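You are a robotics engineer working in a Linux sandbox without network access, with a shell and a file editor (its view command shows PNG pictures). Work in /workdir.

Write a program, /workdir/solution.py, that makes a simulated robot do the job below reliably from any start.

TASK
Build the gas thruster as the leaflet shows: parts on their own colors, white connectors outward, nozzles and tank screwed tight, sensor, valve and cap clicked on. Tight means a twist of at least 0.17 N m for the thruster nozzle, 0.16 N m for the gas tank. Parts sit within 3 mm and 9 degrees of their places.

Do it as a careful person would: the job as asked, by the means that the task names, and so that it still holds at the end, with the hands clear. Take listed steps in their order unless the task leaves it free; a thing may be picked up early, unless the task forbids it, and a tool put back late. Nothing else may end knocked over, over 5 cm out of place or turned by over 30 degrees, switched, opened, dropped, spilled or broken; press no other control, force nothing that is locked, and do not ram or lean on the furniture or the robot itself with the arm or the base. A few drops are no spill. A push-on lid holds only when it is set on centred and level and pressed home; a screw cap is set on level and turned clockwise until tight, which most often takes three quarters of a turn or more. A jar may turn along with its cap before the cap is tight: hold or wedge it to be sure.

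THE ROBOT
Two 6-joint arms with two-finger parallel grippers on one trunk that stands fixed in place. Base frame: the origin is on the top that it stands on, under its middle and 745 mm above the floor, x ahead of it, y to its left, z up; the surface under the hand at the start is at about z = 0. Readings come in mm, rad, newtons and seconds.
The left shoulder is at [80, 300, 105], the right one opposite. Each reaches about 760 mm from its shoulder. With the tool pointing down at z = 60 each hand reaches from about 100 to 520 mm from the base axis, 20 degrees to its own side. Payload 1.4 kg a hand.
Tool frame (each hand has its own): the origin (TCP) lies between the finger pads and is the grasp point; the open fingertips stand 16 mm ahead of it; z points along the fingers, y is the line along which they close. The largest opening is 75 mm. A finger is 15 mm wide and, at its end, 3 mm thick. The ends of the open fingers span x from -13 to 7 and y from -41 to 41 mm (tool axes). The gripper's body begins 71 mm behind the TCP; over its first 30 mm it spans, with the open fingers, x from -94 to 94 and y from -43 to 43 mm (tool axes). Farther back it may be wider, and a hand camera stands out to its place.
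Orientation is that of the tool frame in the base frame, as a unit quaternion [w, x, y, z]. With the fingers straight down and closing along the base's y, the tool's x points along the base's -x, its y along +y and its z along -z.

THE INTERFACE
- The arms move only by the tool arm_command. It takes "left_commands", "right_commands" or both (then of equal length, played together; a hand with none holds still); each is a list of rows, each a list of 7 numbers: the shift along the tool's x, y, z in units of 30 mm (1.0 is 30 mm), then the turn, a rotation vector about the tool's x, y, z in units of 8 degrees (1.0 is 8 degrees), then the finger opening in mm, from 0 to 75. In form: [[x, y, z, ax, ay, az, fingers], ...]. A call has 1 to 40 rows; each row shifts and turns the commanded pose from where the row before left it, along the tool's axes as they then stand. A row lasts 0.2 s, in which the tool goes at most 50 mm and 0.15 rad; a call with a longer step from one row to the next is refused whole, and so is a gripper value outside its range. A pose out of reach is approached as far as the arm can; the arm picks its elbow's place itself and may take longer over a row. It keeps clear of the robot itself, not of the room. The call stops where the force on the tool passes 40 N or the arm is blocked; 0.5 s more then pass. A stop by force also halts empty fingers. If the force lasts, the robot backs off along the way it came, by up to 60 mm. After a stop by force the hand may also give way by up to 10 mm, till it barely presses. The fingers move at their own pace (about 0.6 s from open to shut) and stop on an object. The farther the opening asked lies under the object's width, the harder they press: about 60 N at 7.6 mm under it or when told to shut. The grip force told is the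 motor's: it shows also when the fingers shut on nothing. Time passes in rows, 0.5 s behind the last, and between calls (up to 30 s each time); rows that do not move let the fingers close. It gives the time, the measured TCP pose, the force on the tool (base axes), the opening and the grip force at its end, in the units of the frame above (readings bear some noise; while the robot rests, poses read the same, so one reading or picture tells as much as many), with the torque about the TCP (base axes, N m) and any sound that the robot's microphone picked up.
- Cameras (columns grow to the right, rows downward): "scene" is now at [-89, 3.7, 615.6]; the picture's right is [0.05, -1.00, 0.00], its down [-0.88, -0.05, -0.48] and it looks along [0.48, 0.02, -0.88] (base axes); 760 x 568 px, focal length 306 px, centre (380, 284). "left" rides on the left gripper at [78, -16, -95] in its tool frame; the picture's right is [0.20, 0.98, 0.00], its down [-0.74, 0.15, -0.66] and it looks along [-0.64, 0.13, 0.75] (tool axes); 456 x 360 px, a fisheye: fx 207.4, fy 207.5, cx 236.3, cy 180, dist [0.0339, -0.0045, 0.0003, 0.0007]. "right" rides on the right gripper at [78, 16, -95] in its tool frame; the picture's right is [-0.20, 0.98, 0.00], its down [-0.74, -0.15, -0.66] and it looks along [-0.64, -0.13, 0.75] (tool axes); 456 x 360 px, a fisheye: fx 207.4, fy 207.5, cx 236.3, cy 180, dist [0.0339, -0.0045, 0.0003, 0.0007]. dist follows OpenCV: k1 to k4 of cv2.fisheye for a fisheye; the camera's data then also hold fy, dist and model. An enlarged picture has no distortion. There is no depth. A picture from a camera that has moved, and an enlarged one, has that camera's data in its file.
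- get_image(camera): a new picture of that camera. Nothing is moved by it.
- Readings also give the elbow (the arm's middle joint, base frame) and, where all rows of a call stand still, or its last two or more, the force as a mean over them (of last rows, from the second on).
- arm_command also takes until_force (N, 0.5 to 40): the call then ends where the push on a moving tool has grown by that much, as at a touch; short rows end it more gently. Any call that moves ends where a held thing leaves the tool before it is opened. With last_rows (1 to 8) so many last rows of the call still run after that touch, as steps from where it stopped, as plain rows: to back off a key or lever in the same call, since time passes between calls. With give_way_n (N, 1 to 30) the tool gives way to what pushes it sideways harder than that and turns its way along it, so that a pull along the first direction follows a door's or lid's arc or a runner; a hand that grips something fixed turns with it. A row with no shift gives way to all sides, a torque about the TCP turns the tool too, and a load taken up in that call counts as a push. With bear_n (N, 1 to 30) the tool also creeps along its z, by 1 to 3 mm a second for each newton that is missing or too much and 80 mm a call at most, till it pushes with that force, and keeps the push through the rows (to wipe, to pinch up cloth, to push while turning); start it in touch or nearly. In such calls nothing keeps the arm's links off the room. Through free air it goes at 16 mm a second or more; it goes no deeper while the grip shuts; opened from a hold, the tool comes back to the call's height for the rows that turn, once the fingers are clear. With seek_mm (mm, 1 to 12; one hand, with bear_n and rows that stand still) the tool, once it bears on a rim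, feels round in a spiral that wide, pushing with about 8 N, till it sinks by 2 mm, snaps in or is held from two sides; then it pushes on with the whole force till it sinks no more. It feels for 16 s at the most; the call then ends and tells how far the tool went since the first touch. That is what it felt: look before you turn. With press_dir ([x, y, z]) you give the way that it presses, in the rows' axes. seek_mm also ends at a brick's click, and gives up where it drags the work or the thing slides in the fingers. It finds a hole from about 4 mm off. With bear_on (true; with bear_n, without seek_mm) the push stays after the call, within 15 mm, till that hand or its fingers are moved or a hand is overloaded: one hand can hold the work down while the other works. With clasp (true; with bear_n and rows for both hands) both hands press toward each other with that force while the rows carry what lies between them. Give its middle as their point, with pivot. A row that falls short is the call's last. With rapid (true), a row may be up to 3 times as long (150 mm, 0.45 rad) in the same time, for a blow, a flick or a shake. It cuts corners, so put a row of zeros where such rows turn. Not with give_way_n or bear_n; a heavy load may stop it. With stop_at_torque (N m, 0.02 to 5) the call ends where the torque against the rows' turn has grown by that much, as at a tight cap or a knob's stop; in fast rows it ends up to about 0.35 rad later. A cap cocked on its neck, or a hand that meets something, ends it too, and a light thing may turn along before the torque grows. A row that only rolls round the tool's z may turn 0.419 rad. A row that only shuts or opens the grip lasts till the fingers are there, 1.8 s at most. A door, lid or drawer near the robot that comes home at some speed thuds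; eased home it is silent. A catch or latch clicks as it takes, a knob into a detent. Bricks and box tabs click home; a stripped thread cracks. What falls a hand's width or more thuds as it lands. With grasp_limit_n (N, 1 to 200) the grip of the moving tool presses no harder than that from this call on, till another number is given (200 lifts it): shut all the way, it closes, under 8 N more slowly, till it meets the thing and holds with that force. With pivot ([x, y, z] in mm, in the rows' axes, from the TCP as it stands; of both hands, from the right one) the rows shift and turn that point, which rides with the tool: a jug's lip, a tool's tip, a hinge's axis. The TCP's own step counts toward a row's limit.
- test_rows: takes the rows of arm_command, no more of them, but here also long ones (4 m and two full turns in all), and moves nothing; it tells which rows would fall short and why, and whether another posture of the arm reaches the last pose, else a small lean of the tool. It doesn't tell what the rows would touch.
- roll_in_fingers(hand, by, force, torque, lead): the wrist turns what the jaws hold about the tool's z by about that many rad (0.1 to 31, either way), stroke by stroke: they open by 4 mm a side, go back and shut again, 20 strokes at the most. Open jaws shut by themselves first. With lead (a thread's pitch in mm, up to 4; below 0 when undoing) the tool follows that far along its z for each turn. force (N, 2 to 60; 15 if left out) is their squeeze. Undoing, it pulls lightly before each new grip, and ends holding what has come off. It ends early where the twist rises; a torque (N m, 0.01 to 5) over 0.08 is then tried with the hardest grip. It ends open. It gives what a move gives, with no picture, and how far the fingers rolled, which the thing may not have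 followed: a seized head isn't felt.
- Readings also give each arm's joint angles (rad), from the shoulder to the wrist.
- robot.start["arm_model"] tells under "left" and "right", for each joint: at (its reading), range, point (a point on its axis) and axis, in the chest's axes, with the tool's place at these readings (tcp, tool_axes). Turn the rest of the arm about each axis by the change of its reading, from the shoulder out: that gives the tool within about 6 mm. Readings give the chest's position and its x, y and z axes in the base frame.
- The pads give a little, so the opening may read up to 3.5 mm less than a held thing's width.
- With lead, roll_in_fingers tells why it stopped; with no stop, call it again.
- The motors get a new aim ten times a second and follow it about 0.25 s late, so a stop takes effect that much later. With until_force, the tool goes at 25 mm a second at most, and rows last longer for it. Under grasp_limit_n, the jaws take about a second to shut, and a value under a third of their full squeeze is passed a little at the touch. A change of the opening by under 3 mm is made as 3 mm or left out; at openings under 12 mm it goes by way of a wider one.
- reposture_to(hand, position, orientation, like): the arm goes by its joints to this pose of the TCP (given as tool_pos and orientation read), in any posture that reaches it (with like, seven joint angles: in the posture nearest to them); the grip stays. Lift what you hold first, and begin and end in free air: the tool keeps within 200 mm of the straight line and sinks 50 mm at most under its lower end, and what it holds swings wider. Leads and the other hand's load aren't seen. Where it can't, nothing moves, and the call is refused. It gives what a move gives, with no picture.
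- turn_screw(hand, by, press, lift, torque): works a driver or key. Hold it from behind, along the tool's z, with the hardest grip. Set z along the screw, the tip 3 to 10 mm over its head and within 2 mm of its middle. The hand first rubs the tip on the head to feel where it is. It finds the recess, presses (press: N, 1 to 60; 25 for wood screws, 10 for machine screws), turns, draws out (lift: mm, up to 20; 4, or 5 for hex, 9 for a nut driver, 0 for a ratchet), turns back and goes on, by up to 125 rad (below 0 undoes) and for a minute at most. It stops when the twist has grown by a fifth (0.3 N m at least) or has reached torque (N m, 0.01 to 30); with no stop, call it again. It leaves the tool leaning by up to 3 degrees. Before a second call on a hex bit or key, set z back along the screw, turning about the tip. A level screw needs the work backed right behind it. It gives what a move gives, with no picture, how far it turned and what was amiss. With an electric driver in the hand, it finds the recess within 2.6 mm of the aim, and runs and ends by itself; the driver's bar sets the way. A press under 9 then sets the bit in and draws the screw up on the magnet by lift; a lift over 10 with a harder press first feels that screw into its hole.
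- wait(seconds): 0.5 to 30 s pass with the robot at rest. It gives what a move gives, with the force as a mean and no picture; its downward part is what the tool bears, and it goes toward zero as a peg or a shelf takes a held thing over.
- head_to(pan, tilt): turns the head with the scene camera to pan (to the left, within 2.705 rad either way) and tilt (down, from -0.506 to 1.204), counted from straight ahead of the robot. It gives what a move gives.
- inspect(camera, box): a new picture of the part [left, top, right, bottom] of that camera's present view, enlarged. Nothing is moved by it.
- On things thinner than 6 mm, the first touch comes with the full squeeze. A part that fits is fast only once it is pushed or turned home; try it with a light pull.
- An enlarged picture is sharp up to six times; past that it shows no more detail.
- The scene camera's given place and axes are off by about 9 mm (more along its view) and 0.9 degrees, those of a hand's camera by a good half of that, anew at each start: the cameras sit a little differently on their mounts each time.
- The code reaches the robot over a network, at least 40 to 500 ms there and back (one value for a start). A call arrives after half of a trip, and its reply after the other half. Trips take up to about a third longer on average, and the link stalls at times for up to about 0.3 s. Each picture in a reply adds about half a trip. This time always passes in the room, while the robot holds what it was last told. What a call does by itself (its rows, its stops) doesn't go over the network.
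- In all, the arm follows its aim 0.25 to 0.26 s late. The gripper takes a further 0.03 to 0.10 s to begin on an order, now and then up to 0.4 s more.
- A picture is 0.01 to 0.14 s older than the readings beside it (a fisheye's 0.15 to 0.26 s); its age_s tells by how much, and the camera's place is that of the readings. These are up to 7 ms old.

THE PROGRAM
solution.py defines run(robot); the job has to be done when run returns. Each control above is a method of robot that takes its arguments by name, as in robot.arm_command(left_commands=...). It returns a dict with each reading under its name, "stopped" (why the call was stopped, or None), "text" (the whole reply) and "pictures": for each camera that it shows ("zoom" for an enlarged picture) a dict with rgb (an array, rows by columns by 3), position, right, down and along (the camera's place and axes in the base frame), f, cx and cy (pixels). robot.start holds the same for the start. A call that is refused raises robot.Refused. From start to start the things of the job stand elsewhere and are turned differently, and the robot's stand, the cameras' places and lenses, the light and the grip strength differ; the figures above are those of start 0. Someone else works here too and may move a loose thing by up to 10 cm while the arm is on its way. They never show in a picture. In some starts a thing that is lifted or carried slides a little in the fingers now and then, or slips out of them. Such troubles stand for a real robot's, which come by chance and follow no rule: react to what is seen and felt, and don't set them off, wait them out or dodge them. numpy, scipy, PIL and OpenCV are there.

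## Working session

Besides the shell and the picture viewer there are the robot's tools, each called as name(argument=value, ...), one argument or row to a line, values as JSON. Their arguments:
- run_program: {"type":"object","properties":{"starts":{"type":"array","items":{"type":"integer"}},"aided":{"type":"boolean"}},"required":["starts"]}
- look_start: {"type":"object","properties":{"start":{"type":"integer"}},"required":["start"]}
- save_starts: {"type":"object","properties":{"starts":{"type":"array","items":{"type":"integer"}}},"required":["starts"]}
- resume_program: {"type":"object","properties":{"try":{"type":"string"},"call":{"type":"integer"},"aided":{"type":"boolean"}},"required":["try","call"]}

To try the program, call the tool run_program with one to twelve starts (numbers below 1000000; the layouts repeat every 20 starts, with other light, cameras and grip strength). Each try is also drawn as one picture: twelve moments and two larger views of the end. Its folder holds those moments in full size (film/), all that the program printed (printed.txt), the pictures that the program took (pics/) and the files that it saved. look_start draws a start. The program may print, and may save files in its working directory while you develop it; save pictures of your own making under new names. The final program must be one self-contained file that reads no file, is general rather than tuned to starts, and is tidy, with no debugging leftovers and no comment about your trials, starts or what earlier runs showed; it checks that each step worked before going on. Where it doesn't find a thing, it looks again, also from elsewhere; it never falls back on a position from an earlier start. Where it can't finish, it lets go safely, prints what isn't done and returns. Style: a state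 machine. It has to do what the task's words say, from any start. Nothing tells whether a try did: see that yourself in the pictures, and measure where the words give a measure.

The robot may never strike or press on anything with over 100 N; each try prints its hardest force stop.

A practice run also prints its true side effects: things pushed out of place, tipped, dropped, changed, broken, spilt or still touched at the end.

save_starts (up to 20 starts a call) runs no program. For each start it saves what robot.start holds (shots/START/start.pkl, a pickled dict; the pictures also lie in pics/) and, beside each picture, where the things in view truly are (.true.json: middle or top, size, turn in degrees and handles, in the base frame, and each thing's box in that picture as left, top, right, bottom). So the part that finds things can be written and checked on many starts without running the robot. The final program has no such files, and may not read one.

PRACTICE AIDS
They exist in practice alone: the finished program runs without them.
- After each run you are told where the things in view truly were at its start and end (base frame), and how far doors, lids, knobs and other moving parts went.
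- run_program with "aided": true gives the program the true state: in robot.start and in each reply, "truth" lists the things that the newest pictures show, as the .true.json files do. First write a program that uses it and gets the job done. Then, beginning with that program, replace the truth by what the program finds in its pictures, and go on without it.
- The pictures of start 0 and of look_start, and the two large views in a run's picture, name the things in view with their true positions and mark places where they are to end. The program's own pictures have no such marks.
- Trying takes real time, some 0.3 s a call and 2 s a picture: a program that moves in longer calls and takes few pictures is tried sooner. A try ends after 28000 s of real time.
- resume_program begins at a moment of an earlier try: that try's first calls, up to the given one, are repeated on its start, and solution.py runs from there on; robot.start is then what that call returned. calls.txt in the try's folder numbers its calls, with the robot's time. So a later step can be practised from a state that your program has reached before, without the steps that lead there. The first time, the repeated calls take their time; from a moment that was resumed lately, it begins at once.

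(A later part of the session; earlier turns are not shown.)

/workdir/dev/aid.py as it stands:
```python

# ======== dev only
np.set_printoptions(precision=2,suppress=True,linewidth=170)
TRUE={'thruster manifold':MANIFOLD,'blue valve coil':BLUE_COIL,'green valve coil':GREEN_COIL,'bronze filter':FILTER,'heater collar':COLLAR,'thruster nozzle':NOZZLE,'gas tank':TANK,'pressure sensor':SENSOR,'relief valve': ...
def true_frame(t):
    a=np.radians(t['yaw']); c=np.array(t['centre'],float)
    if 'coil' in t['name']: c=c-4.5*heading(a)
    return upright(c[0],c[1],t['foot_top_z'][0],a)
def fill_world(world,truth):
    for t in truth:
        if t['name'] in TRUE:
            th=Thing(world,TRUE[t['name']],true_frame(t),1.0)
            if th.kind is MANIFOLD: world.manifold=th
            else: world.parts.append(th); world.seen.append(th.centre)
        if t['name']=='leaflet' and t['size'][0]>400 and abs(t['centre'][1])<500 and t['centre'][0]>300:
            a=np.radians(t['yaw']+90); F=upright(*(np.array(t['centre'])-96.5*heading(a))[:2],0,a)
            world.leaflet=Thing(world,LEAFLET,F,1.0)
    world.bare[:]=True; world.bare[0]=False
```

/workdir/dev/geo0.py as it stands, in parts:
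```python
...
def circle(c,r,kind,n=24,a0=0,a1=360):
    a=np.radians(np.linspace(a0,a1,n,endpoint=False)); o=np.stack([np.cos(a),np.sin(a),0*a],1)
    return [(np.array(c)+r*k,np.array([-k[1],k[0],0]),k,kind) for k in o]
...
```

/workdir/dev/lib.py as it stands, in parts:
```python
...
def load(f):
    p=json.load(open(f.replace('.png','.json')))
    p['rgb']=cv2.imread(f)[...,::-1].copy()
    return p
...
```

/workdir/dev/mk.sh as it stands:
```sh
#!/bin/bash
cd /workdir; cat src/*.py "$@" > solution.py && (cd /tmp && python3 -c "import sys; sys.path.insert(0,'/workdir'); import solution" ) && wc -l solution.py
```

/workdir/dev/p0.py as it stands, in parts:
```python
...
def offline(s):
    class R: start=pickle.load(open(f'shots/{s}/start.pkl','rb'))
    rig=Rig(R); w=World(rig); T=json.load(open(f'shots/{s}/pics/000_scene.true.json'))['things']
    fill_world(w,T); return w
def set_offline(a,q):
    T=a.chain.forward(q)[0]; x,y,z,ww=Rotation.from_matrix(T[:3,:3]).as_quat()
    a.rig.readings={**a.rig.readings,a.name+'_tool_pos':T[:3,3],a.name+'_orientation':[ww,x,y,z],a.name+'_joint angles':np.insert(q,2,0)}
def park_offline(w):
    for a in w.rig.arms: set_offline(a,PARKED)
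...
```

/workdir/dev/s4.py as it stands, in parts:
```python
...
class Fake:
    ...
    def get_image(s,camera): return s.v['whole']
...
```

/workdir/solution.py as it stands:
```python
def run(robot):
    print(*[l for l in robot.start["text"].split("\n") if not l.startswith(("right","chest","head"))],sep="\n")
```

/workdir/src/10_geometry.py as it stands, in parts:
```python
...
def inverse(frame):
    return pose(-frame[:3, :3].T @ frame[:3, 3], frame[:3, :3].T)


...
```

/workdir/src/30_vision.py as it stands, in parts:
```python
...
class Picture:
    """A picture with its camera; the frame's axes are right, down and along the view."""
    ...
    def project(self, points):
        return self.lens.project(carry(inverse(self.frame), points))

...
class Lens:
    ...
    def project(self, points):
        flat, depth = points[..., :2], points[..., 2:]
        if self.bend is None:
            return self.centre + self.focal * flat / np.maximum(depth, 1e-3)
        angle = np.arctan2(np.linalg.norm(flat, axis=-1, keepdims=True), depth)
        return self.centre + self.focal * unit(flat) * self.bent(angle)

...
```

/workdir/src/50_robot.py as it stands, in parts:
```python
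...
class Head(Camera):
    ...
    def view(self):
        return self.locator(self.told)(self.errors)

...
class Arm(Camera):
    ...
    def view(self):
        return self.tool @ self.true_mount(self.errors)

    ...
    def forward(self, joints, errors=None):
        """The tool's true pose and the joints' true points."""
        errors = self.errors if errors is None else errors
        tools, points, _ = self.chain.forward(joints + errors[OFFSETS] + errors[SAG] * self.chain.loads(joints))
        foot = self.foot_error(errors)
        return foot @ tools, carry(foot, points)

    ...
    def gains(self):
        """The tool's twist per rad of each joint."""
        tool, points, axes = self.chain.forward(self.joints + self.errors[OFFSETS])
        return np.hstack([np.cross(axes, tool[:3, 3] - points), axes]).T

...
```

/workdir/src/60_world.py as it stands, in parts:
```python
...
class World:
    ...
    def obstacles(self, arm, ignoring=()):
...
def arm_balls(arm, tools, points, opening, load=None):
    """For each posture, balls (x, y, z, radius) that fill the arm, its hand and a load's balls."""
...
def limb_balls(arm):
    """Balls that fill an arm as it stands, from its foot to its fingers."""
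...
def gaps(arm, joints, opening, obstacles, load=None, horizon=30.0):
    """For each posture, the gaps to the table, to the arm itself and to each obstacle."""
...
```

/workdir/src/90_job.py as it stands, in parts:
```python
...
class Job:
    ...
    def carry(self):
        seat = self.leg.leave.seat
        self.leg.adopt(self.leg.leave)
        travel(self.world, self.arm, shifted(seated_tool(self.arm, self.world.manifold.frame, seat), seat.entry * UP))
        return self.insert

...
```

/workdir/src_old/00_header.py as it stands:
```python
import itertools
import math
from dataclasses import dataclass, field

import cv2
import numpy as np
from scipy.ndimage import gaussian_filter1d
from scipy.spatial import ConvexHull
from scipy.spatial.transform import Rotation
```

View /workdir/runs/030_start65/film.png

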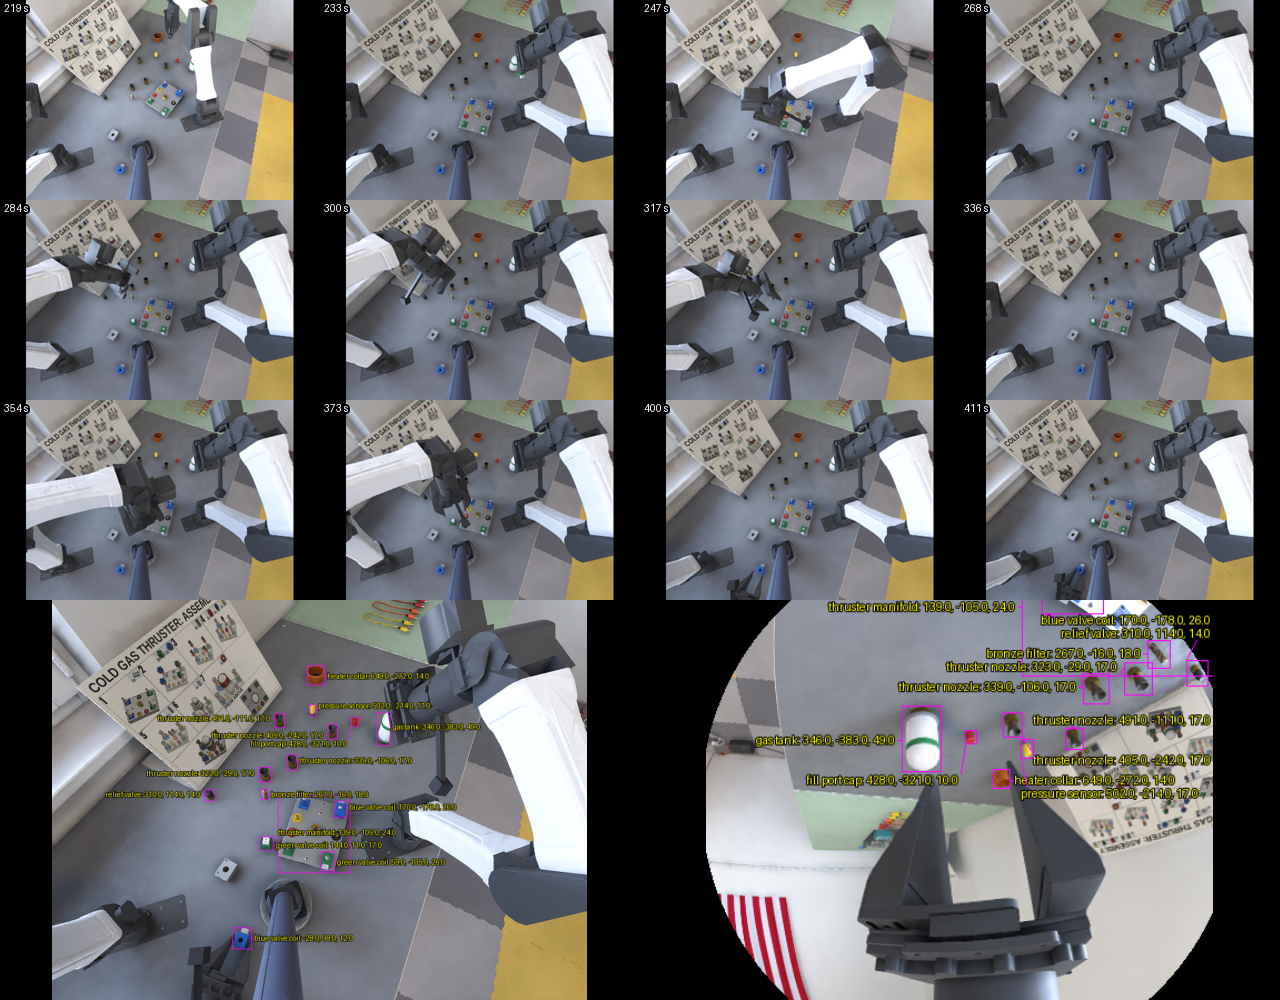

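```bash
cd /workdir && dev/mk.sh && cat > dev/d3.py <<'E'
exec(open('/workdir/dev/p0.py').read().split("if __name__")[0])
w=offline(5); park_offline(w); arm=w.rig.arms[0]; print(arm.chain.range.T)
q=np.array([2.691, 0.304, 2.236, 1.009, 2.171, -0.794]); set_offline(arm,q)
T,P=arm.forward(q); print(T[:3,3],T[:3,2],'points',P.round()); print('cam',arm.view[:3,3]); print(gaps(arm,q[None],35,w.obstacles(arm),horizon=200)[0][:5])
F=np.array([-6.1,12.6,18.7]); M=np.array([.61,2.16,-1.4])*1000; r=np.cross(F,M)/(F@F); print('line of force through',T[:3,3]+r,'pitch',M@F/(F@F))
print('joint torques',arm.gains.T@np.r_[F,M]/1000)
print(limb_balls(arm)[:60:3].round())
E
python3 dev/d3.py
```

```text
2507 solution.py
[[-2.58 -1.54  0.3  -1.54  0.03 -2.06]
 [ 3.02  2.06  3.05  1.54  3.11  2.06]]
[-50.3  114.61  20.88] [ 0.54 -0.36 -0.76] points [[  60.  300.   64.]
 [  42.  291.  105.]
 [ -30.  256.  356.]
 [-198.  175.  186.]
 [-204.  172.  103.]
 [-152.  176.   92.]]
cam [-39.83 137.36 140.99]
[  5  14  48  65 200]
line of force through [-156.65  119.87  -17.35] pitch -4.920646556463731
joint torques [ 3.95 -4.71 -3.23  0.28 -0.43 -0.31]
[[  60.  300.   30.   38.]
 [  54.  297.   55.   36.]
 [  48.  294.   80.   34.]
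 [  42.  291.  105.   32.]
 [  26.  284.  161.   34.]
 [   2.  272.  245.   36.]
 [ -22.  260.  328.   39.]
 [ -35.  254.  360.   40.]
 [ -50.  247.  371.   39.]
 [ -65.  240.  382.   38.]
 [ -75.  235.  390.   38.]
 [-116.  215.  322.   35.]
 [-157.  195.  254.   33.]
 [-198.  175.  186.   30.]
 [-199.  175.  168.   33.]
 [-201.  174.  140.   37.]
 [-203.  173.  112.   41.]
 [-198.  173.  101.   41.]
 [-181.  174.   98.   39.]
 [-164.  175.   94.   37.]]
```

```bash
cd /workdir && cat > solution.py <<'E'
import cv2, numpy as np
def run(robot):
    robot.head_to(pan=2.0, tilt=1.15)
    cv2.imwrite("back.png", np.uint8(robot.get_image(camera="scene")["pictures"]["scene"]["rgb"])[...,::-1])
E
```

```text
(no output)
```

resume_program(
  try="027_start65",
  call=227,
)

```text
start 65: the program ran to its end; ended at 414 s after 2 calls; force stops 0; side effects: none; picture: runs/031_start65/film.png
truly, at the start (base frame, mm): thruster manifold middle [216.0, -169.0, 24.0], turned 126.0 degrees; blue valve coil middle [-28.0, 98.0, 12.0], turned -34.0 degrees; blue valve coil middle [386.0, -52.0, 12.0], turned 81.0 degrees; green valve coil middle [560.0, -320.0, 12.0], turned 164.0 degrees; green valve coil middle [447.0, -396.0, 12.0], turned -33.0 degrees; bronze filter middle [267.0, -16.0, 18.0], turned -165.0 degrees; heater collar middle [649.0, -272.0, 14.0], turned -98.0 degrees; thruster nozzle middle [491.0, -111.0, 17.0], turned 25.0 degrees; thruster nozzle middle [339.0, -106.0, 17.0], turned 125.0 degrees; thruster nozzle middle [323.0, -29.0, 17.0], turned 117.0 degrees; thruster nozzle middle [405.0, -242.0, 17.0], turned -123.0 degrees; gas tank middle [346.0, -383.0, 49.0], turned -41.0 degrees; pressure sensor middle [502.0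, -214.0, 17.0], turned 38.0 degrees; relief valve middle [310.0, 114.0, 14.0], turned 169.0 degrees; fill port cap middle [428.0, -321.0, 10.0], turned -48.0 degrees; leaflet middle [549.0, 61.0, 133.0], turned -45.0 degrees
truly, at the end (base frame, mm): thruster manifold middle [139.0, -105.0, 24.0], turned 146.0 degrees; blue valve coil middle [-28.0, 98.0, 12.0], turned -34.0 degrees; blue valve coil middle [170.0, -178.0, 26.0], turned -32.0 degrees; green valve coil middle [144.0, 11.0, 17.0], turned -115.0 degrees; bronze filter middle [267.0, -16.0, 18.0], turned -165.0 degrees; heater collar middle [649.0, -272.0, 14.0], turned -98.0 degrees; thruster nozzle middle [491.0, -111.0, 17.0], turned 25.0 degrees; thruster nozzle middle [339.0, -106.0, 17.0], turned 125.0 degrees; thruster nozzle middle [323.0, -29.0, 17.0], turned 117.0 degrees; thruster nozzle middle [405.0, -242.0, 17.0], turned -123.0 degrees; gas tank middle [346.0, -383.0, 49.0], turned -41.0 degrees; pressure sensor middle [502.0, -214.0, 17.0], turned 38.0 degrees; relief valve middle [310.0, 114.0, 14.0], turned 169.0 degrees; fill port cap middle [428.0, -321.0, 10.0], turned -48.0 degrees; scorched rotor middle [-202.0, 265.0, 8.0], turned -45.0 degrees
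```

View /workdir/runs/031_start65/back.png

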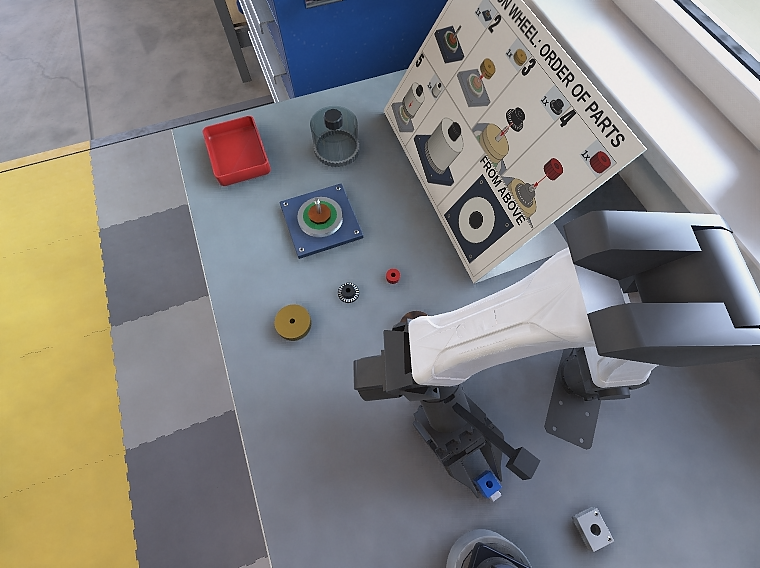

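```bash
cd /workdir && dev/mk.sh && ls runs/031_start65/pics && cat > dev/d3.py <<'E'
exec(open('/workdir/dev/p0.py').read().split("if __name__")[0])
w=offline(5); park_offline(w); arm=w.rig.arms[0]
q=np.array([2.691, 0.304, 2.236, 1.009, 2.171, -0.794]); set_offline(arm,q)
f=sorted(glob.glob('runs/031_start65/pics/*scene.json'))[-1]; d=json.load(open(f)); d=d.get('camera',d) if isinstance(d.get('camera'),dict) else d
d['rgb']=cv2.imread('runs/031_start65/back.png')[...,::-1]; p=Picture(d)
im=cv2.resize(cv2.imread('runs/031_start65/back.png'),None,fx=3,fy=3,interpolation=cv2.INTER_CUBIC); im=np.uint8(255*(im/255)**.6)
B=arm_balls(arm,*arm.forward(q[None]),35)[0]
for x,y,z,r in B:
    if r<10: continue
    u=p.project(np.array([x,y,z])); dd=carry(inverse(p.frame),(x,y,z))[2]
    cv2.circle(im,tuple(np.int32(u*3)),int(3*r*p.lens.focal/dd),(0,255,0),1)
cv2.imwrite('pics/a.png',im[560:1600,980:2280])
E
python3 dev/d3.py
```

```text
2507 solution.py
272_scene.json
272_scene.png
```

View /workdir/pics/a.png

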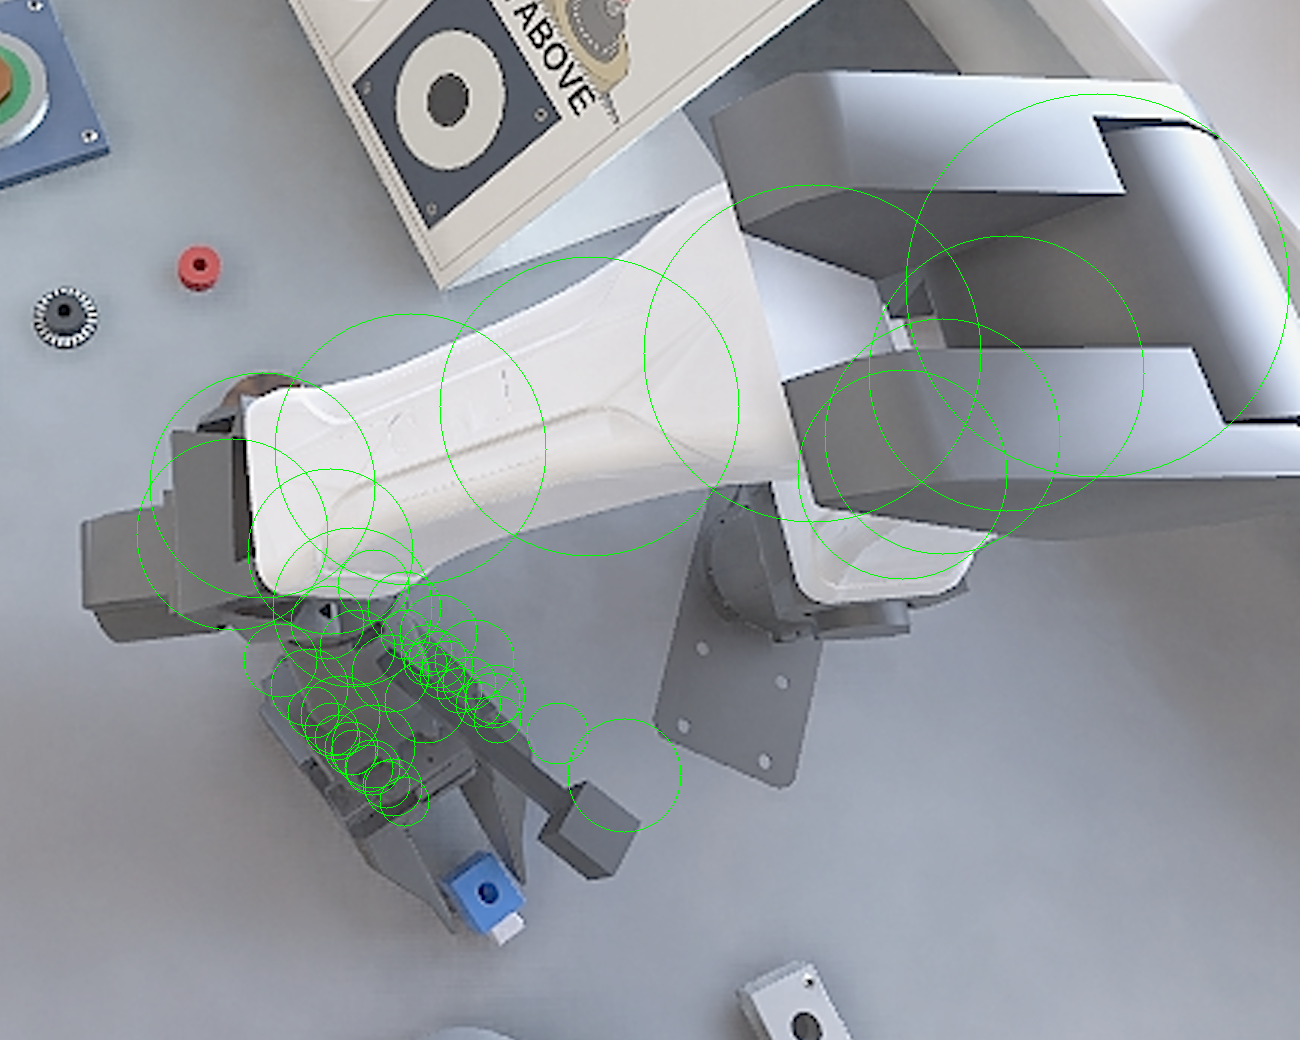

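```bash
cd /workdir && wc -l src/* && cat src/00_header.py src/10_geometry.py src/25_parts.py src/40_kinematics.py
```

```text
    12 src/00_header.py
    76 src/10_geometry.py
   199 src/20_shapes.py
   213 src/25_parts.py
   178 src/30_vision.py
   120 src/40_kinematics.py
   274 src/50_robot.py
   217 src/60_world.py
   104 src/65_sighting.py
   210 src/70_survey.py
   364 src/80_planning.py
   170 src/85_handling.py
   138 src/87_fitting.py
   232 src/90_job.py
  2507 total
import contextlib
import functools
import itertools
import math
from dataclasses import dataclass

import cv2
import numpy as np
from scipy.ndimage import gaussian_filter1d
from scipy.spatial import ConvexHull, cKDTree
from scipy.spatial.transform import Rotation

# ---------------------------------------------------------------- geometry
# Lengths are in mm, angles in rad. A pose is a 4 x 4 matrix in the base frame.

UP = np.array([0.0, 0.0, 1.0])


def unit(v):
    return v / (np.linalg.norm(v, axis=-1, keepdims=True) + 1e-12)


def rotation(vector):
    return cv2.Rodrigues(np.array(vector, float))[0]


def rotation_vector(matrix):
    return Rotation.from_matrix(matrix).as_rotvec()


def pose(position=(0, 0, 0), matrix=np.eye(3)):
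    result = np.eye(4)
    result[:3, :3], result[:3, 3] = matrix, position
    return result


def upright(x, y, z=0.0, yaw=0.0):
    return pose((x, y, z), rotation((0, 0, yaw)))


def inverse(frame):
    return pose(-frame[:3, :3].T @ frame[:3, 3], frame[:3, :3].T)


def carry(frame, points):
    return np.asarray(points, float) @ frame[:3, :3].T + frame[:3, 3]


def shifted(frame, shift):
    return pose(frame[:3, 3] + shift, frame[:3, :3])


def nudged(frame, twist):
    """The frame shifted by twist[:3] and turned about its own origin by twist[3:]."""
    return pose(frame[:3, 3] + twist[:3], rotation(twist[3:]) @ frame[:3, :3])


def difference(frame, reference):
    """The twist that nudges the reference onto the frame."""
    turn = rotation_vector(frame[:3, :3] @ reference[:3, :3].T)
    return np.concatenate([frame[:3, 3] - reference[:3, 3], turn])


def yaw_of(frame):
    return math.atan2(frame[1, 0], frame[0, 0])


def lean_of(frame):
    return math.acos(np.clip(frame[2, 2], -1, 1))


def wrap(angle):
    return (angle + math.pi) % math.tau - math.pi


def heading(angle):
    return np.array([math.cos(angle), math.sin(angle), 0.0])


def grid(*axes):
    return np.stack(np.meshgrid(*axes, indexing="ij"), -1).reshape(-1, len(axes))


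def spread(position, degrees):
    """Standard deviations of a twist; either argument may be one value or three."""
    return np.concatenate([np.ones(3) * position, np.ones(3) * np.radians(degrees)])


# ---------------------------------------------------------------- the kit

PLATE_TOP = 14.0
STEMS = {"blue": [(-62, -44), (-62, 44)], "green": [(62, -44), (62, 44)]}
STUDS = {"valve": (0, 50), "sensor": (-19, -50), "cap": (19, -50)}


def manifold_shape():
    """The manifold, with its origin in the middle of its underside."""
    top = PLATE_TOP
    solids = [Block((-80, -65, 0), (80, 65, top)), Lathe([(12, top, None), (12, top + 14, None)])]
    marks = [ring((0, 0, top + 14), 6.4, DARK)]
    for colour, contrast in (("blue", BLUE), ("green", GREEN)):
        for x, y in STEMS[colour]:
            out = np.sign(x)
            solids.append(Lathe([(4.2, top, None), (4.2, top + 33, None)], (x, y)))
            fence = sorted((45.5 * out, 49.3 * out))
            solids.append(Block((fence[0], y - 12, top), (fence[1], y + 12, top + 6)))
            marks.append(stroke((x + 12 * out, y - 11, top), (x + 12 * out, y + 11, top),
                                (out, 0, 0), contrast))
            marks += [stroke((x - 9 * out, y + 12 * side, top), (x + 11 * out, y + 12 * side, top),
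                             (0, side, 0), contrast) for side in (-1, 1)]
    for name, contrast in (("valve", DARK), ("sensor", YELLOW), ("cap", RED)):
        solids.append(Lathe([(4.6, top, None), (4.6, top + 10, None)], STUDS[name]))
        marks.append(ring((*STUDS[name], top), 12, contrast))
    marks += [ring((x, 0, top + 1.3), 1.35, DARK) for x in (-70, -45, 45, 70)]
    for side in (-1, 1):
        marks.append(stroke((-77, 64.6 * side, top), (77, 64.6 * side, top), (0, side, 0), BRIGHT, 5))
        marks.append(stroke((79.6 * side, -62, top), (79.6 * side, 62, top), (side, 0, 0), BRIGHT, 5))
    return Shape(solids, marks)


def coil_shape(colour):
    """A coil, with its connector toward +x."""
    return Shape([Block((-12, -12, 0), (12, 12, 24), colour, ANY), Block((11, -7, 3), (21, 7, 16), BRIGHT)],
                 [ring((0, 0, z), 4.7, DARK) for z in (0, 24)])


def plug_shape(foot, body, shoulder, top, joint=None):
    """A part that clicks on: a foot, a coloured body and a chamfer up to the top (radius, z)."""
    marks = [ring((0, 0, 0), 8.95, foot), ring((0, 0, 0), 4.8, DARK), ring((0, 0, top[1]), top[0], ANY),
             ring((0, 0, 11), 8.95, joint, -UP) if joint else ring((0, 0, shoulder), 8.95, ANY)]
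    return Shape([Lathe([(8.95, 0, foot), (8.95, 11, body), (8.95, shoulder, body), (*top, None)])], marks)


def nozzle_shape():
    return Shape([Lathe([(11.8, 0, BRASS), (11.8, 12, None), (6, 12.01, ANY), (12, 34, None)])],
                 [ring((0, 0, 0), 11.8, BRASS), ring((0, 0, 12), 11.8, ANY),
                  ring((0, 0, 34), 12, ANY), ring((0, 0, 34), 10.3, DARK)])


def filter_shape():
    return Shape([Lathe([(5, 0, None), (6, 1, ANY), (6, 35, None), (5, 36, None)])],
                 [ring((0, 0, 1), 6, ANY), ring((0, 0, 35), 6, ANY)])


def tank_shape():
    dome = [(24 * math.cos(a), 78 + 20 * math.sin(a), ANY) for a in np.radians(range(0, 90, 11))]
    return Shape([Lathe([(18.3, 0, BRASS), (18.3, 18, None), (28, 18.01, None), (28, 22, None),
                         (24, 22.01, ANY), *dome])],
                 [ring((0, 0, 0), 18.3, BRASS), ring((0, 0, 18), 28, ANY), ring((0, 0, 22), 28, ANY),
                  ring((0, 0, 62.2), 24.1, GREEN, -UP), ring((0, 0, 72), 24.1, GREEN, UP)])


def collar_shape():
    return Shape([Lathe([(27.9, 0, ORANGE), (27.9, 28, None)])],
                 [ring((0, 0, 0), 27.9, ORANGE), ring((0, 0, 28), 27.9, ANY), ring((0, 0, 28), 24.4, ANY)])


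SHEET = pose(matrix=rotation((0, math.radians(27), 0)))  # the leaflet's page leans back along x


def leaflet_shape():
    """The leaflet's stand, with its origin in the middle of the page's lower edge."""
    top = carry(SHEET, (0, 0, 297))
    marks = [stroke((0, -208, 0), (0, 208, 0), (-1, 0, 0), BRIGHT, 6)]
    marks += [stroke((0, y, 0), top + (0, y, 0), (0, y, 0), ANY, 9) for y in (-210, 210)]
    return Shape([Hull([corner + (0, y, 0) for corner in (0 * top, top, (193, 0, 0) + 0 * top) for y in (-210, 210)])],
                 marks)


@dataclass(frozen=True)
class Tint:
    """A range of hues in degrees, and the least saturation that counts."""
    hue: float
    width: float
    saturation: float


BLUE_TINT, GREEN_TINT, RED_TINT = Tint(217, 16, 0.3), Tint(137, 28, 0.25), Tint(0, 11, 0.4)
YELLOW_TINT, BRASS_TINT = Tint(50, 14, 0.33), Tint(41, 12, 0.28)
ORANGE_TINT, BRONZE_TINT = Tint(20, 9, 0.4), Tint(28, 14, 0.15)


def band(radius, low, high):
    return np.vstack([ring((0, 0, z), radius, ANY, step=radius / 3)[:, :3] for z in np.linspace(low, high, 3)])


@dataclass(eq=False)
class Kind:
    name: str
    shape: Shape
    width: float  # between the fingers
    height: float
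    tint: Tint = None
    patch: np.ndarray = None  # points of the surface that have the tint
    levels: tuple = ()  # heights at which it may be gripped; the first suits fitting it
    bulks: list = None
    round: bool = True

    def __post_init__(self):
        self.bulks = self.bulks or [column(self.width / 2, 0, self.height)]
        self.size = max(self.width, self.height)


def coil_kind(name, colour, tint):
    faces = [np.roll(point, axis) for point in itertools.product((-12, 12), (-9, 9), (-9, 9)) for axis in range(3)]
    return Kind(name, coil_shape(colour), 24, 24, tint, faces + 12 * UP, (14, 20),
                [box((-12, -12, 0), (12, 12, 24)), box((12, -7, 3), (21, 7, 16))], round=False)


MANIFOLD = Kind("manifold", manifold_shape(), 160, 47, round=False, bulks=[
    box((-80, -65, 0), (80, 65, PLATE_TOP)), column(12, 0, 28),
    *[box((x * 47.4 / 62 - 2, y - 12, 0), (x * 47.4 / 62 + 2, y + 12, 20)) for places in STEMS.values() for x, y in places],
    *[column(4.5, 0, 47, place) for places in STEMS.values() for place in places],
    *[column(4.5, 0, 24, place) for place in STUDS.values()]])
BLUE_COIL, GREEN_COIL = coil_kind("blue coil", BLUE, BLUE_TINT), coil_kind("green coil", GREEN, GREEN_TINT)
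NOZZLE = Kind("nozzle", nozzle_shape(), 24, 34, BRASS_TINT, band(11.8, 2, 10), (15, 30))
CAP = Kind("cap", plug_shape(RED, RED, 18, (8, 19)), 18, 19, RED_TINT, band(9, 3, 16), (15,))
VALVE = Kind("valve", plug_shape(BRASS, DARK, 24, (6, 28), (-0.8, -0.5, 0.3)), 18, 28,
             BRASS_TINT, band(9, 3, 8), (16, 22))
SENSOR = Kind("sensor", plug_shape(ANY, YELLOW, 30, (7, 33), YELLOW), 18, 33,
              YELLOW_TINT, band(9, 14, 28), (18, 27))
FILTER = Kind("filter", filter_shape(), 12, 36, BRONZE_TINT, band(6, 4, 32), (30,))
TANK = Kind("tank", tank_shape(), 48, 98, GREEN_TINT, band(24, 65, 70), (58,),
            [column(24, 0, 98), column(28, 0, 22)])
COLLAR = Kind("collar", collar_shape(), 56, 28, ORANGE_TINT, band(28, 4, 24), (20, 25))
KIT = {BLUE_COIL: 2, GREEN_COIL: 2, NOZZLE: 4, CAP: 1, VALVE: 1, SENSOR: 1, FILTER: 1, TANK: 1, COLLAR: 1}

LEAFLET = Kind("leaflet", leaflet_shape(), 420, 265, round=False, bulks=[
    box((-12, -228, -60), (175, 228, 312)).at(SHEET), box((200, -900, 0), (600, 900, 900))])  # and the wall behind
PRINT = [(-182, 197, 275, 291), (-143, -58, 8, 77), (75, 135, 22, 62),
         *[(y - 28, y + 28, 199, 229) for y in (153, 53, -48, -150)],
         *[(y - 26, y + 26, 110, 140) for y in (153, 53, -48)]]  # the page's dark patches: y from, to, z from, to


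def resting_poses(kind):
    """How a part may rest on the table: upright, on a side, or upside down if that differs."""
    turns = [(0, 0, 0), (0, -math.radians(94 if kind is TANK else 90), 0)]
    turns += [] if kind.round else [(math.pi / 2, 0, 0), (-math.pi / 2, 0, 0)]
    turns += [] if kind in (FILTER, TANK, COLLAR) else [(math.pi, 0, 0)]
    poses = [pose(matrix=rotation(turn)) @ pose(-kind.height / 2 * UP) for turn in turns]
    return [shifted(frame, (kind.height if abs(frame[2, 2]) > 0.7 else kind.width + 4 * (kind is TANK)) / 2 * UP)
            for frame in poses]


@dataclass(eq=False)
class Seat:
    """A part's place on the manifold. Heights are those of its foot over that place."""
    kind: Kind
    home: np.ndarray
    entry: float  # from where it is lowered
    guide: float  # where it meets its stem, stud or bore
    loose: float = 0.0  # where it rests until it is clicked or screwed on
    pitch: float = 0.0


def leaflet_steps():
    """The seats in the leaflet's order; within a step the order is free."""
    stems = [(kind, x, y) for kind, colour in ((BLUE_COIL, "blue"), (GREEN_COIL, "green")) for x, y in STEMS[colour]]
    return [[Seat(kind, upright(x, y, PLATE_TOP, 0 if x > 0 else math.pi), 42, 33) for kind, x, y in stems],
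            [Seat(NOZZLE, upright(x, y, PLATE_TOP + 24), 20, 9, loose=4, pitch=1.0) for _, x, y in stems],
            [Seat(kind, upright(*STUDS[kind.name], PLATE_TOP), 20, 10, loose=2) for kind in (CAP, VALVE, SENSOR)],
            [Seat(FILTER, upright(0, 0, PLATE_TOP), 24, 14)],
            [Seat(TANK, upright(0, 0, PLATE_TOP), 45, 14, loose=6, pitch=1.5)],
            [Seat(COLLAR, upright(0, 0, PLATE_TOP + 22), 86, 58)]]


# ---------------------------------------------------------------- the hand

PADS, TIPS = 6.0, 13.0  # how far ahead of the TCP a part is held in a deep and in a shallow grasp
FINGER = [(16, -4, 2.5), (-8, -27, 7), (-52, -70, 25), (-62, -95, 26)]  # z, back edge's x, thickness
FINGER_FRONT = 7.0
FINGER_SHAPES = {side: Shape([Hull([(x, side * y, z) for z, back, thickness in pair
                                    for x in (back, FINGER_FRONT) for y in (0, thickness)])
                              for pair in zip(FINGER, FINGER[1:])]) for side in (-1, 1)}
BODY_SHAPE = Shape([Block((-95, -48, -130), (7, 48, -62))])


def hand_balls(opening, camera):
    """Balls (x, y, z, radius) that fill the hand, in the tool's frame."""
    levels, backs, thicknesses = np.array(FINGER[::-1]).T
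    balls, z = [], 14.0
    while z > -64:
        radius, back = max(2, np.interp(z, levels, thicknesses) / 2), np.interp(z, levels, backs)
        count = 2 + int((FINGER_FRONT - back - 2 * radius) / max(6, 1.4 * radius))
        balls += [(x, side * (opening / 2 + radius), z, radius) for side in (-1, 1)
                  for x in np.linspace(FINGER_FRONT - radius, back + radius, count)]
        z -= max(4, 0.9 * radius)
    balls += [(x, y, -80, 18) for x in (-78, -55, -32, -9) for y in (-30, 0, 30)]
    balls += [(-44, 0, -115, 36), (-44, 0, -150, 36)]
    centre = carry(camera, (0, 0, -13))
    balls += [(*(part * centre + (1 - part) * np.array([-20, 0, -120])), 12) for part in (0.25, 0.5, 0.75)]
    return np.array(balls + [(*centre, 21)])


def part_balls(kind):
    """Small balls over a part's flank and ends, in its own frame."""
    radius = (kind.bulks[-1].radius or 14) - 2
    return np.array([(*(radius * heading(angle) + z * UP), 2) for angle in np.arange(8) * math.tau / 8
                     for z in (2, kind.height / 2, kind.height - 2)])


# ---------------------------------------------------------------- kinematics

JOINTS = [0, 1, 3, 4, 5, 6]  # the readings that belong to real joints
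STRAIGHT_ELBOW = 0.3
MASSES = np.array([1.4, 1.45, 0.4, 0.9])  # kg: upper arm, forearm, wrist, hand
MASS_PLACES = np.array([[0, 0.5, 0.5, 0, 0, 0, 0], [0, 0, 0.35, 0.65, 0, 0, 0],
                        [0, 0, 0, 0, 1, 0, 0], [0, 0, 0, 0, 0, 0.7, 0.3]])  # from the joints and the TCP


class Chain:
    """An arm's joints as the robot's model gives them; all methods take stacks of postures."""

    def __init__(self, start, hand):
        model = start["arm_model"][hand]
        chest = pose(start["chest position"], np.array(start["chest axes"]).T)
        self.zero, self.range = np.array(model["at"])[JOINTS], np.array(model["range"])[JOINTS]
        self.range[2, 0] = STRAIGHT_ELBOW
        self.points = carry(chest, model["point"])[JOINTS]
        self.axes = unit(np.array(model["axis"])[JOINTS] @ chest[:3, :3].T)
        self.tool = chest @ pose(model["tcp"], Rotation.from_matrix(
            np.array(model["tool_axes"]).T).as_matrix())
        self.foot = self.points[0] * (1, 1, 0)
        self.screws = np.zeros((6, 4, 4))
        self.screws[:, :3, :3] = np.cross(np.eye(3), self.axes[:, None])
        self.screws[:, :3, 3] = np.cross(self.points, self.axes)

    def forward(self, joints):
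        """The tool's pose, and each joint's point and axis."""
        turns = (joints - self.zero)[..., None, None]
        steps = np.eye(4) + np.sin(turns) * self.screws + (1 - np.cos(turns)) * (self.screws @ self.screws)
        for index in range(1, 6):
            steps[..., index, :, :] = steps[..., index - 1, :, :] @ steps[..., index, :, :]
        points = (steps[..., :3, :3] @ self.points[..., None])[..., 0] + steps[..., :3, 3]
        axes = (steps[..., :3, :3] @ self.axes[..., None])[..., 0]
        return steps[..., 5, :, :] @ self.tool, points, axes

    def solve(self, targets, seed=None):
        """Joints for tool poses, and by how much each misses its pose."""
        wrists = (targets @ inverse(self.tool) @ [*self.points[5], 1])[:, :3] - self.foot
        joints = np.tile([0.0, 0.6, 1.4, 0.9, math.pi / 2, 0.0] if seed is None else seed, (len(targets), 1))
        joints[:, 0] = np.arctan2(wrists[:, 1], wrists[:, 0]) * self.axes[0, 2]
        live, miss = np.arange(len(targets)), np.zeros(len(targets))
        for _ in range(20):
            tools, points, axes = self.forward(joints[live])
            turn = rotation_vector(targets[live, :3, :3] @ tools[:, :3, :3].transpose(0, 2, 1))
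            error = np.hstack([targets[live, :3, 3] - tools[:, :3, 3], 200 * turn])
            gains = np.concatenate([np.cross(axes, tools[:, None, :3, 3] - points), 200 * axes], 2)
            step = np.linalg.solve(gains @ gains.transpose(0, 2, 1) + 30 * np.eye(6),
                                   gains @ error[..., None])[..., 0]
            joints[live] += step / np.maximum(1, np.abs(step).max(1, keepdims=True) / 0.5)
            joints[:, 2], joints[:, 5] = np.maximum(joints[:, 2], STRAIGHT_ELBOW), wrap(joints[:, 5])
            miss[live] = np.linalg.norm(error, axis=1)
            live = live[miss[live] > 0.05]
            if len(live) == 0:
                break
        return joints, miss

    def room(self, joints):
        """How many rad the joint is from its limit that is nearest to one."""
        return np.minimum(joints - self.range[:, 0], self.range[:, 1] - joints).min(-1)

    def loads(self, joints):
        """The torque of the arm's own weight about each joint, in N m."""
        tool, points, axes = self.forward(joints)
        centres = MASS_PLACES @ np.concatenate([points, tool[..., None, :3, 3]], -2)
        moments = np.cross(centres[..., None, :, :] - points[..., None, :], -9.81e-3 * MASSES[:, None] * UP)
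        return np.einsum("jm,...jmk,...jk->...j", np.arange(6)[:, None] <= [1, 2, 3, 5], moments, axes)


class Belief:
    """A Kalman filter over named groups of unknowns."""

    def __init__(self):
        self.slots, self.mean, self.covariance = {}, np.zeros(0), np.zeros((0, 0))

    def __getitem__(self, key):
        return self.mean[self.slots[key]]

    def deviation(self, key):
        return np.sqrt(self.covariance.diagonal()[self.slots[key]])

    def reset(self, key, mean, deviation):
        if key not in self.slots:
            self.slots[key] = len(self.mean) + np.arange(len(mean))
            self.mean = np.pad(self.mean, (0, len(mean)))
            self.covariance = np.pad(self.covariance, (0, len(mean)))
        slot = self.slots[key]
        self.mean[slot], self.covariance[slot], self.covariance[:, slot] = mean, 0, 0
        self.loosen(key, deviation)

    def loosen(self, key, deviation):
        self.covariance[self.slots[key], self.slots[key]] += np.square(deviation)

    def update(self, keys, residual, noise, gate=30.0):
        """Take in that residual(*groups) is zero but for noise; refuses what seems unlikely."""
        slot = np.concatenate([self.slots[key] for key in keys])
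        cuts = np.cumsum([len(self.slots[key]) for key in keys])[:-1]
        mean = self.mean
        for _ in range(2):
            error = residual(*np.split(mean[slot], cuts))
            gains = np.array([residual(*np.split(mean[slot] + step, cuts)) - error
                              for step in 1e-5 * np.eye(len(slot))]).T / 1e-5
            error = error + gains @ (self.mean - mean)[slot]
            link = self.covariance[:, slot] @ gains.T
            weight = np.linalg.inv(gains @ link[slot] + noise)
            mean = self.mean - link @ weight @ error
        if error @ weight @ error > gate:
            return False
        self.mean, self.covariance = mean, self.covariance - link @ weight @ link.T
        self.covariance = (self.covariance + self.covariance.T) / 2
        return True


# An arm's errors: its foot's twist, joint offsets, sag per N m, and its camera's twist.
FOOT, OFFSETS, SAG, MOUNT = slice(0, 6), slice(6, 12), slice(12, 18), slice(18, 24)
ARM_ERRORS = np.concatenate([np.zeros(12), np.radians([0, 0.05, 0.08, 0.3, 1.05, 0]), np.zeros(6)])
ARM_DEVIATION = np.concatenate([spread(3, (0.4, 1.2, 0.4)), np.radians([1.5, 0.7, 0.7, 2, 2, 2]),
                                np.radians([0.001, 0.03, 0.08, 0.15, 0.3, 0.001]), spread(5, 0.6)])
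```

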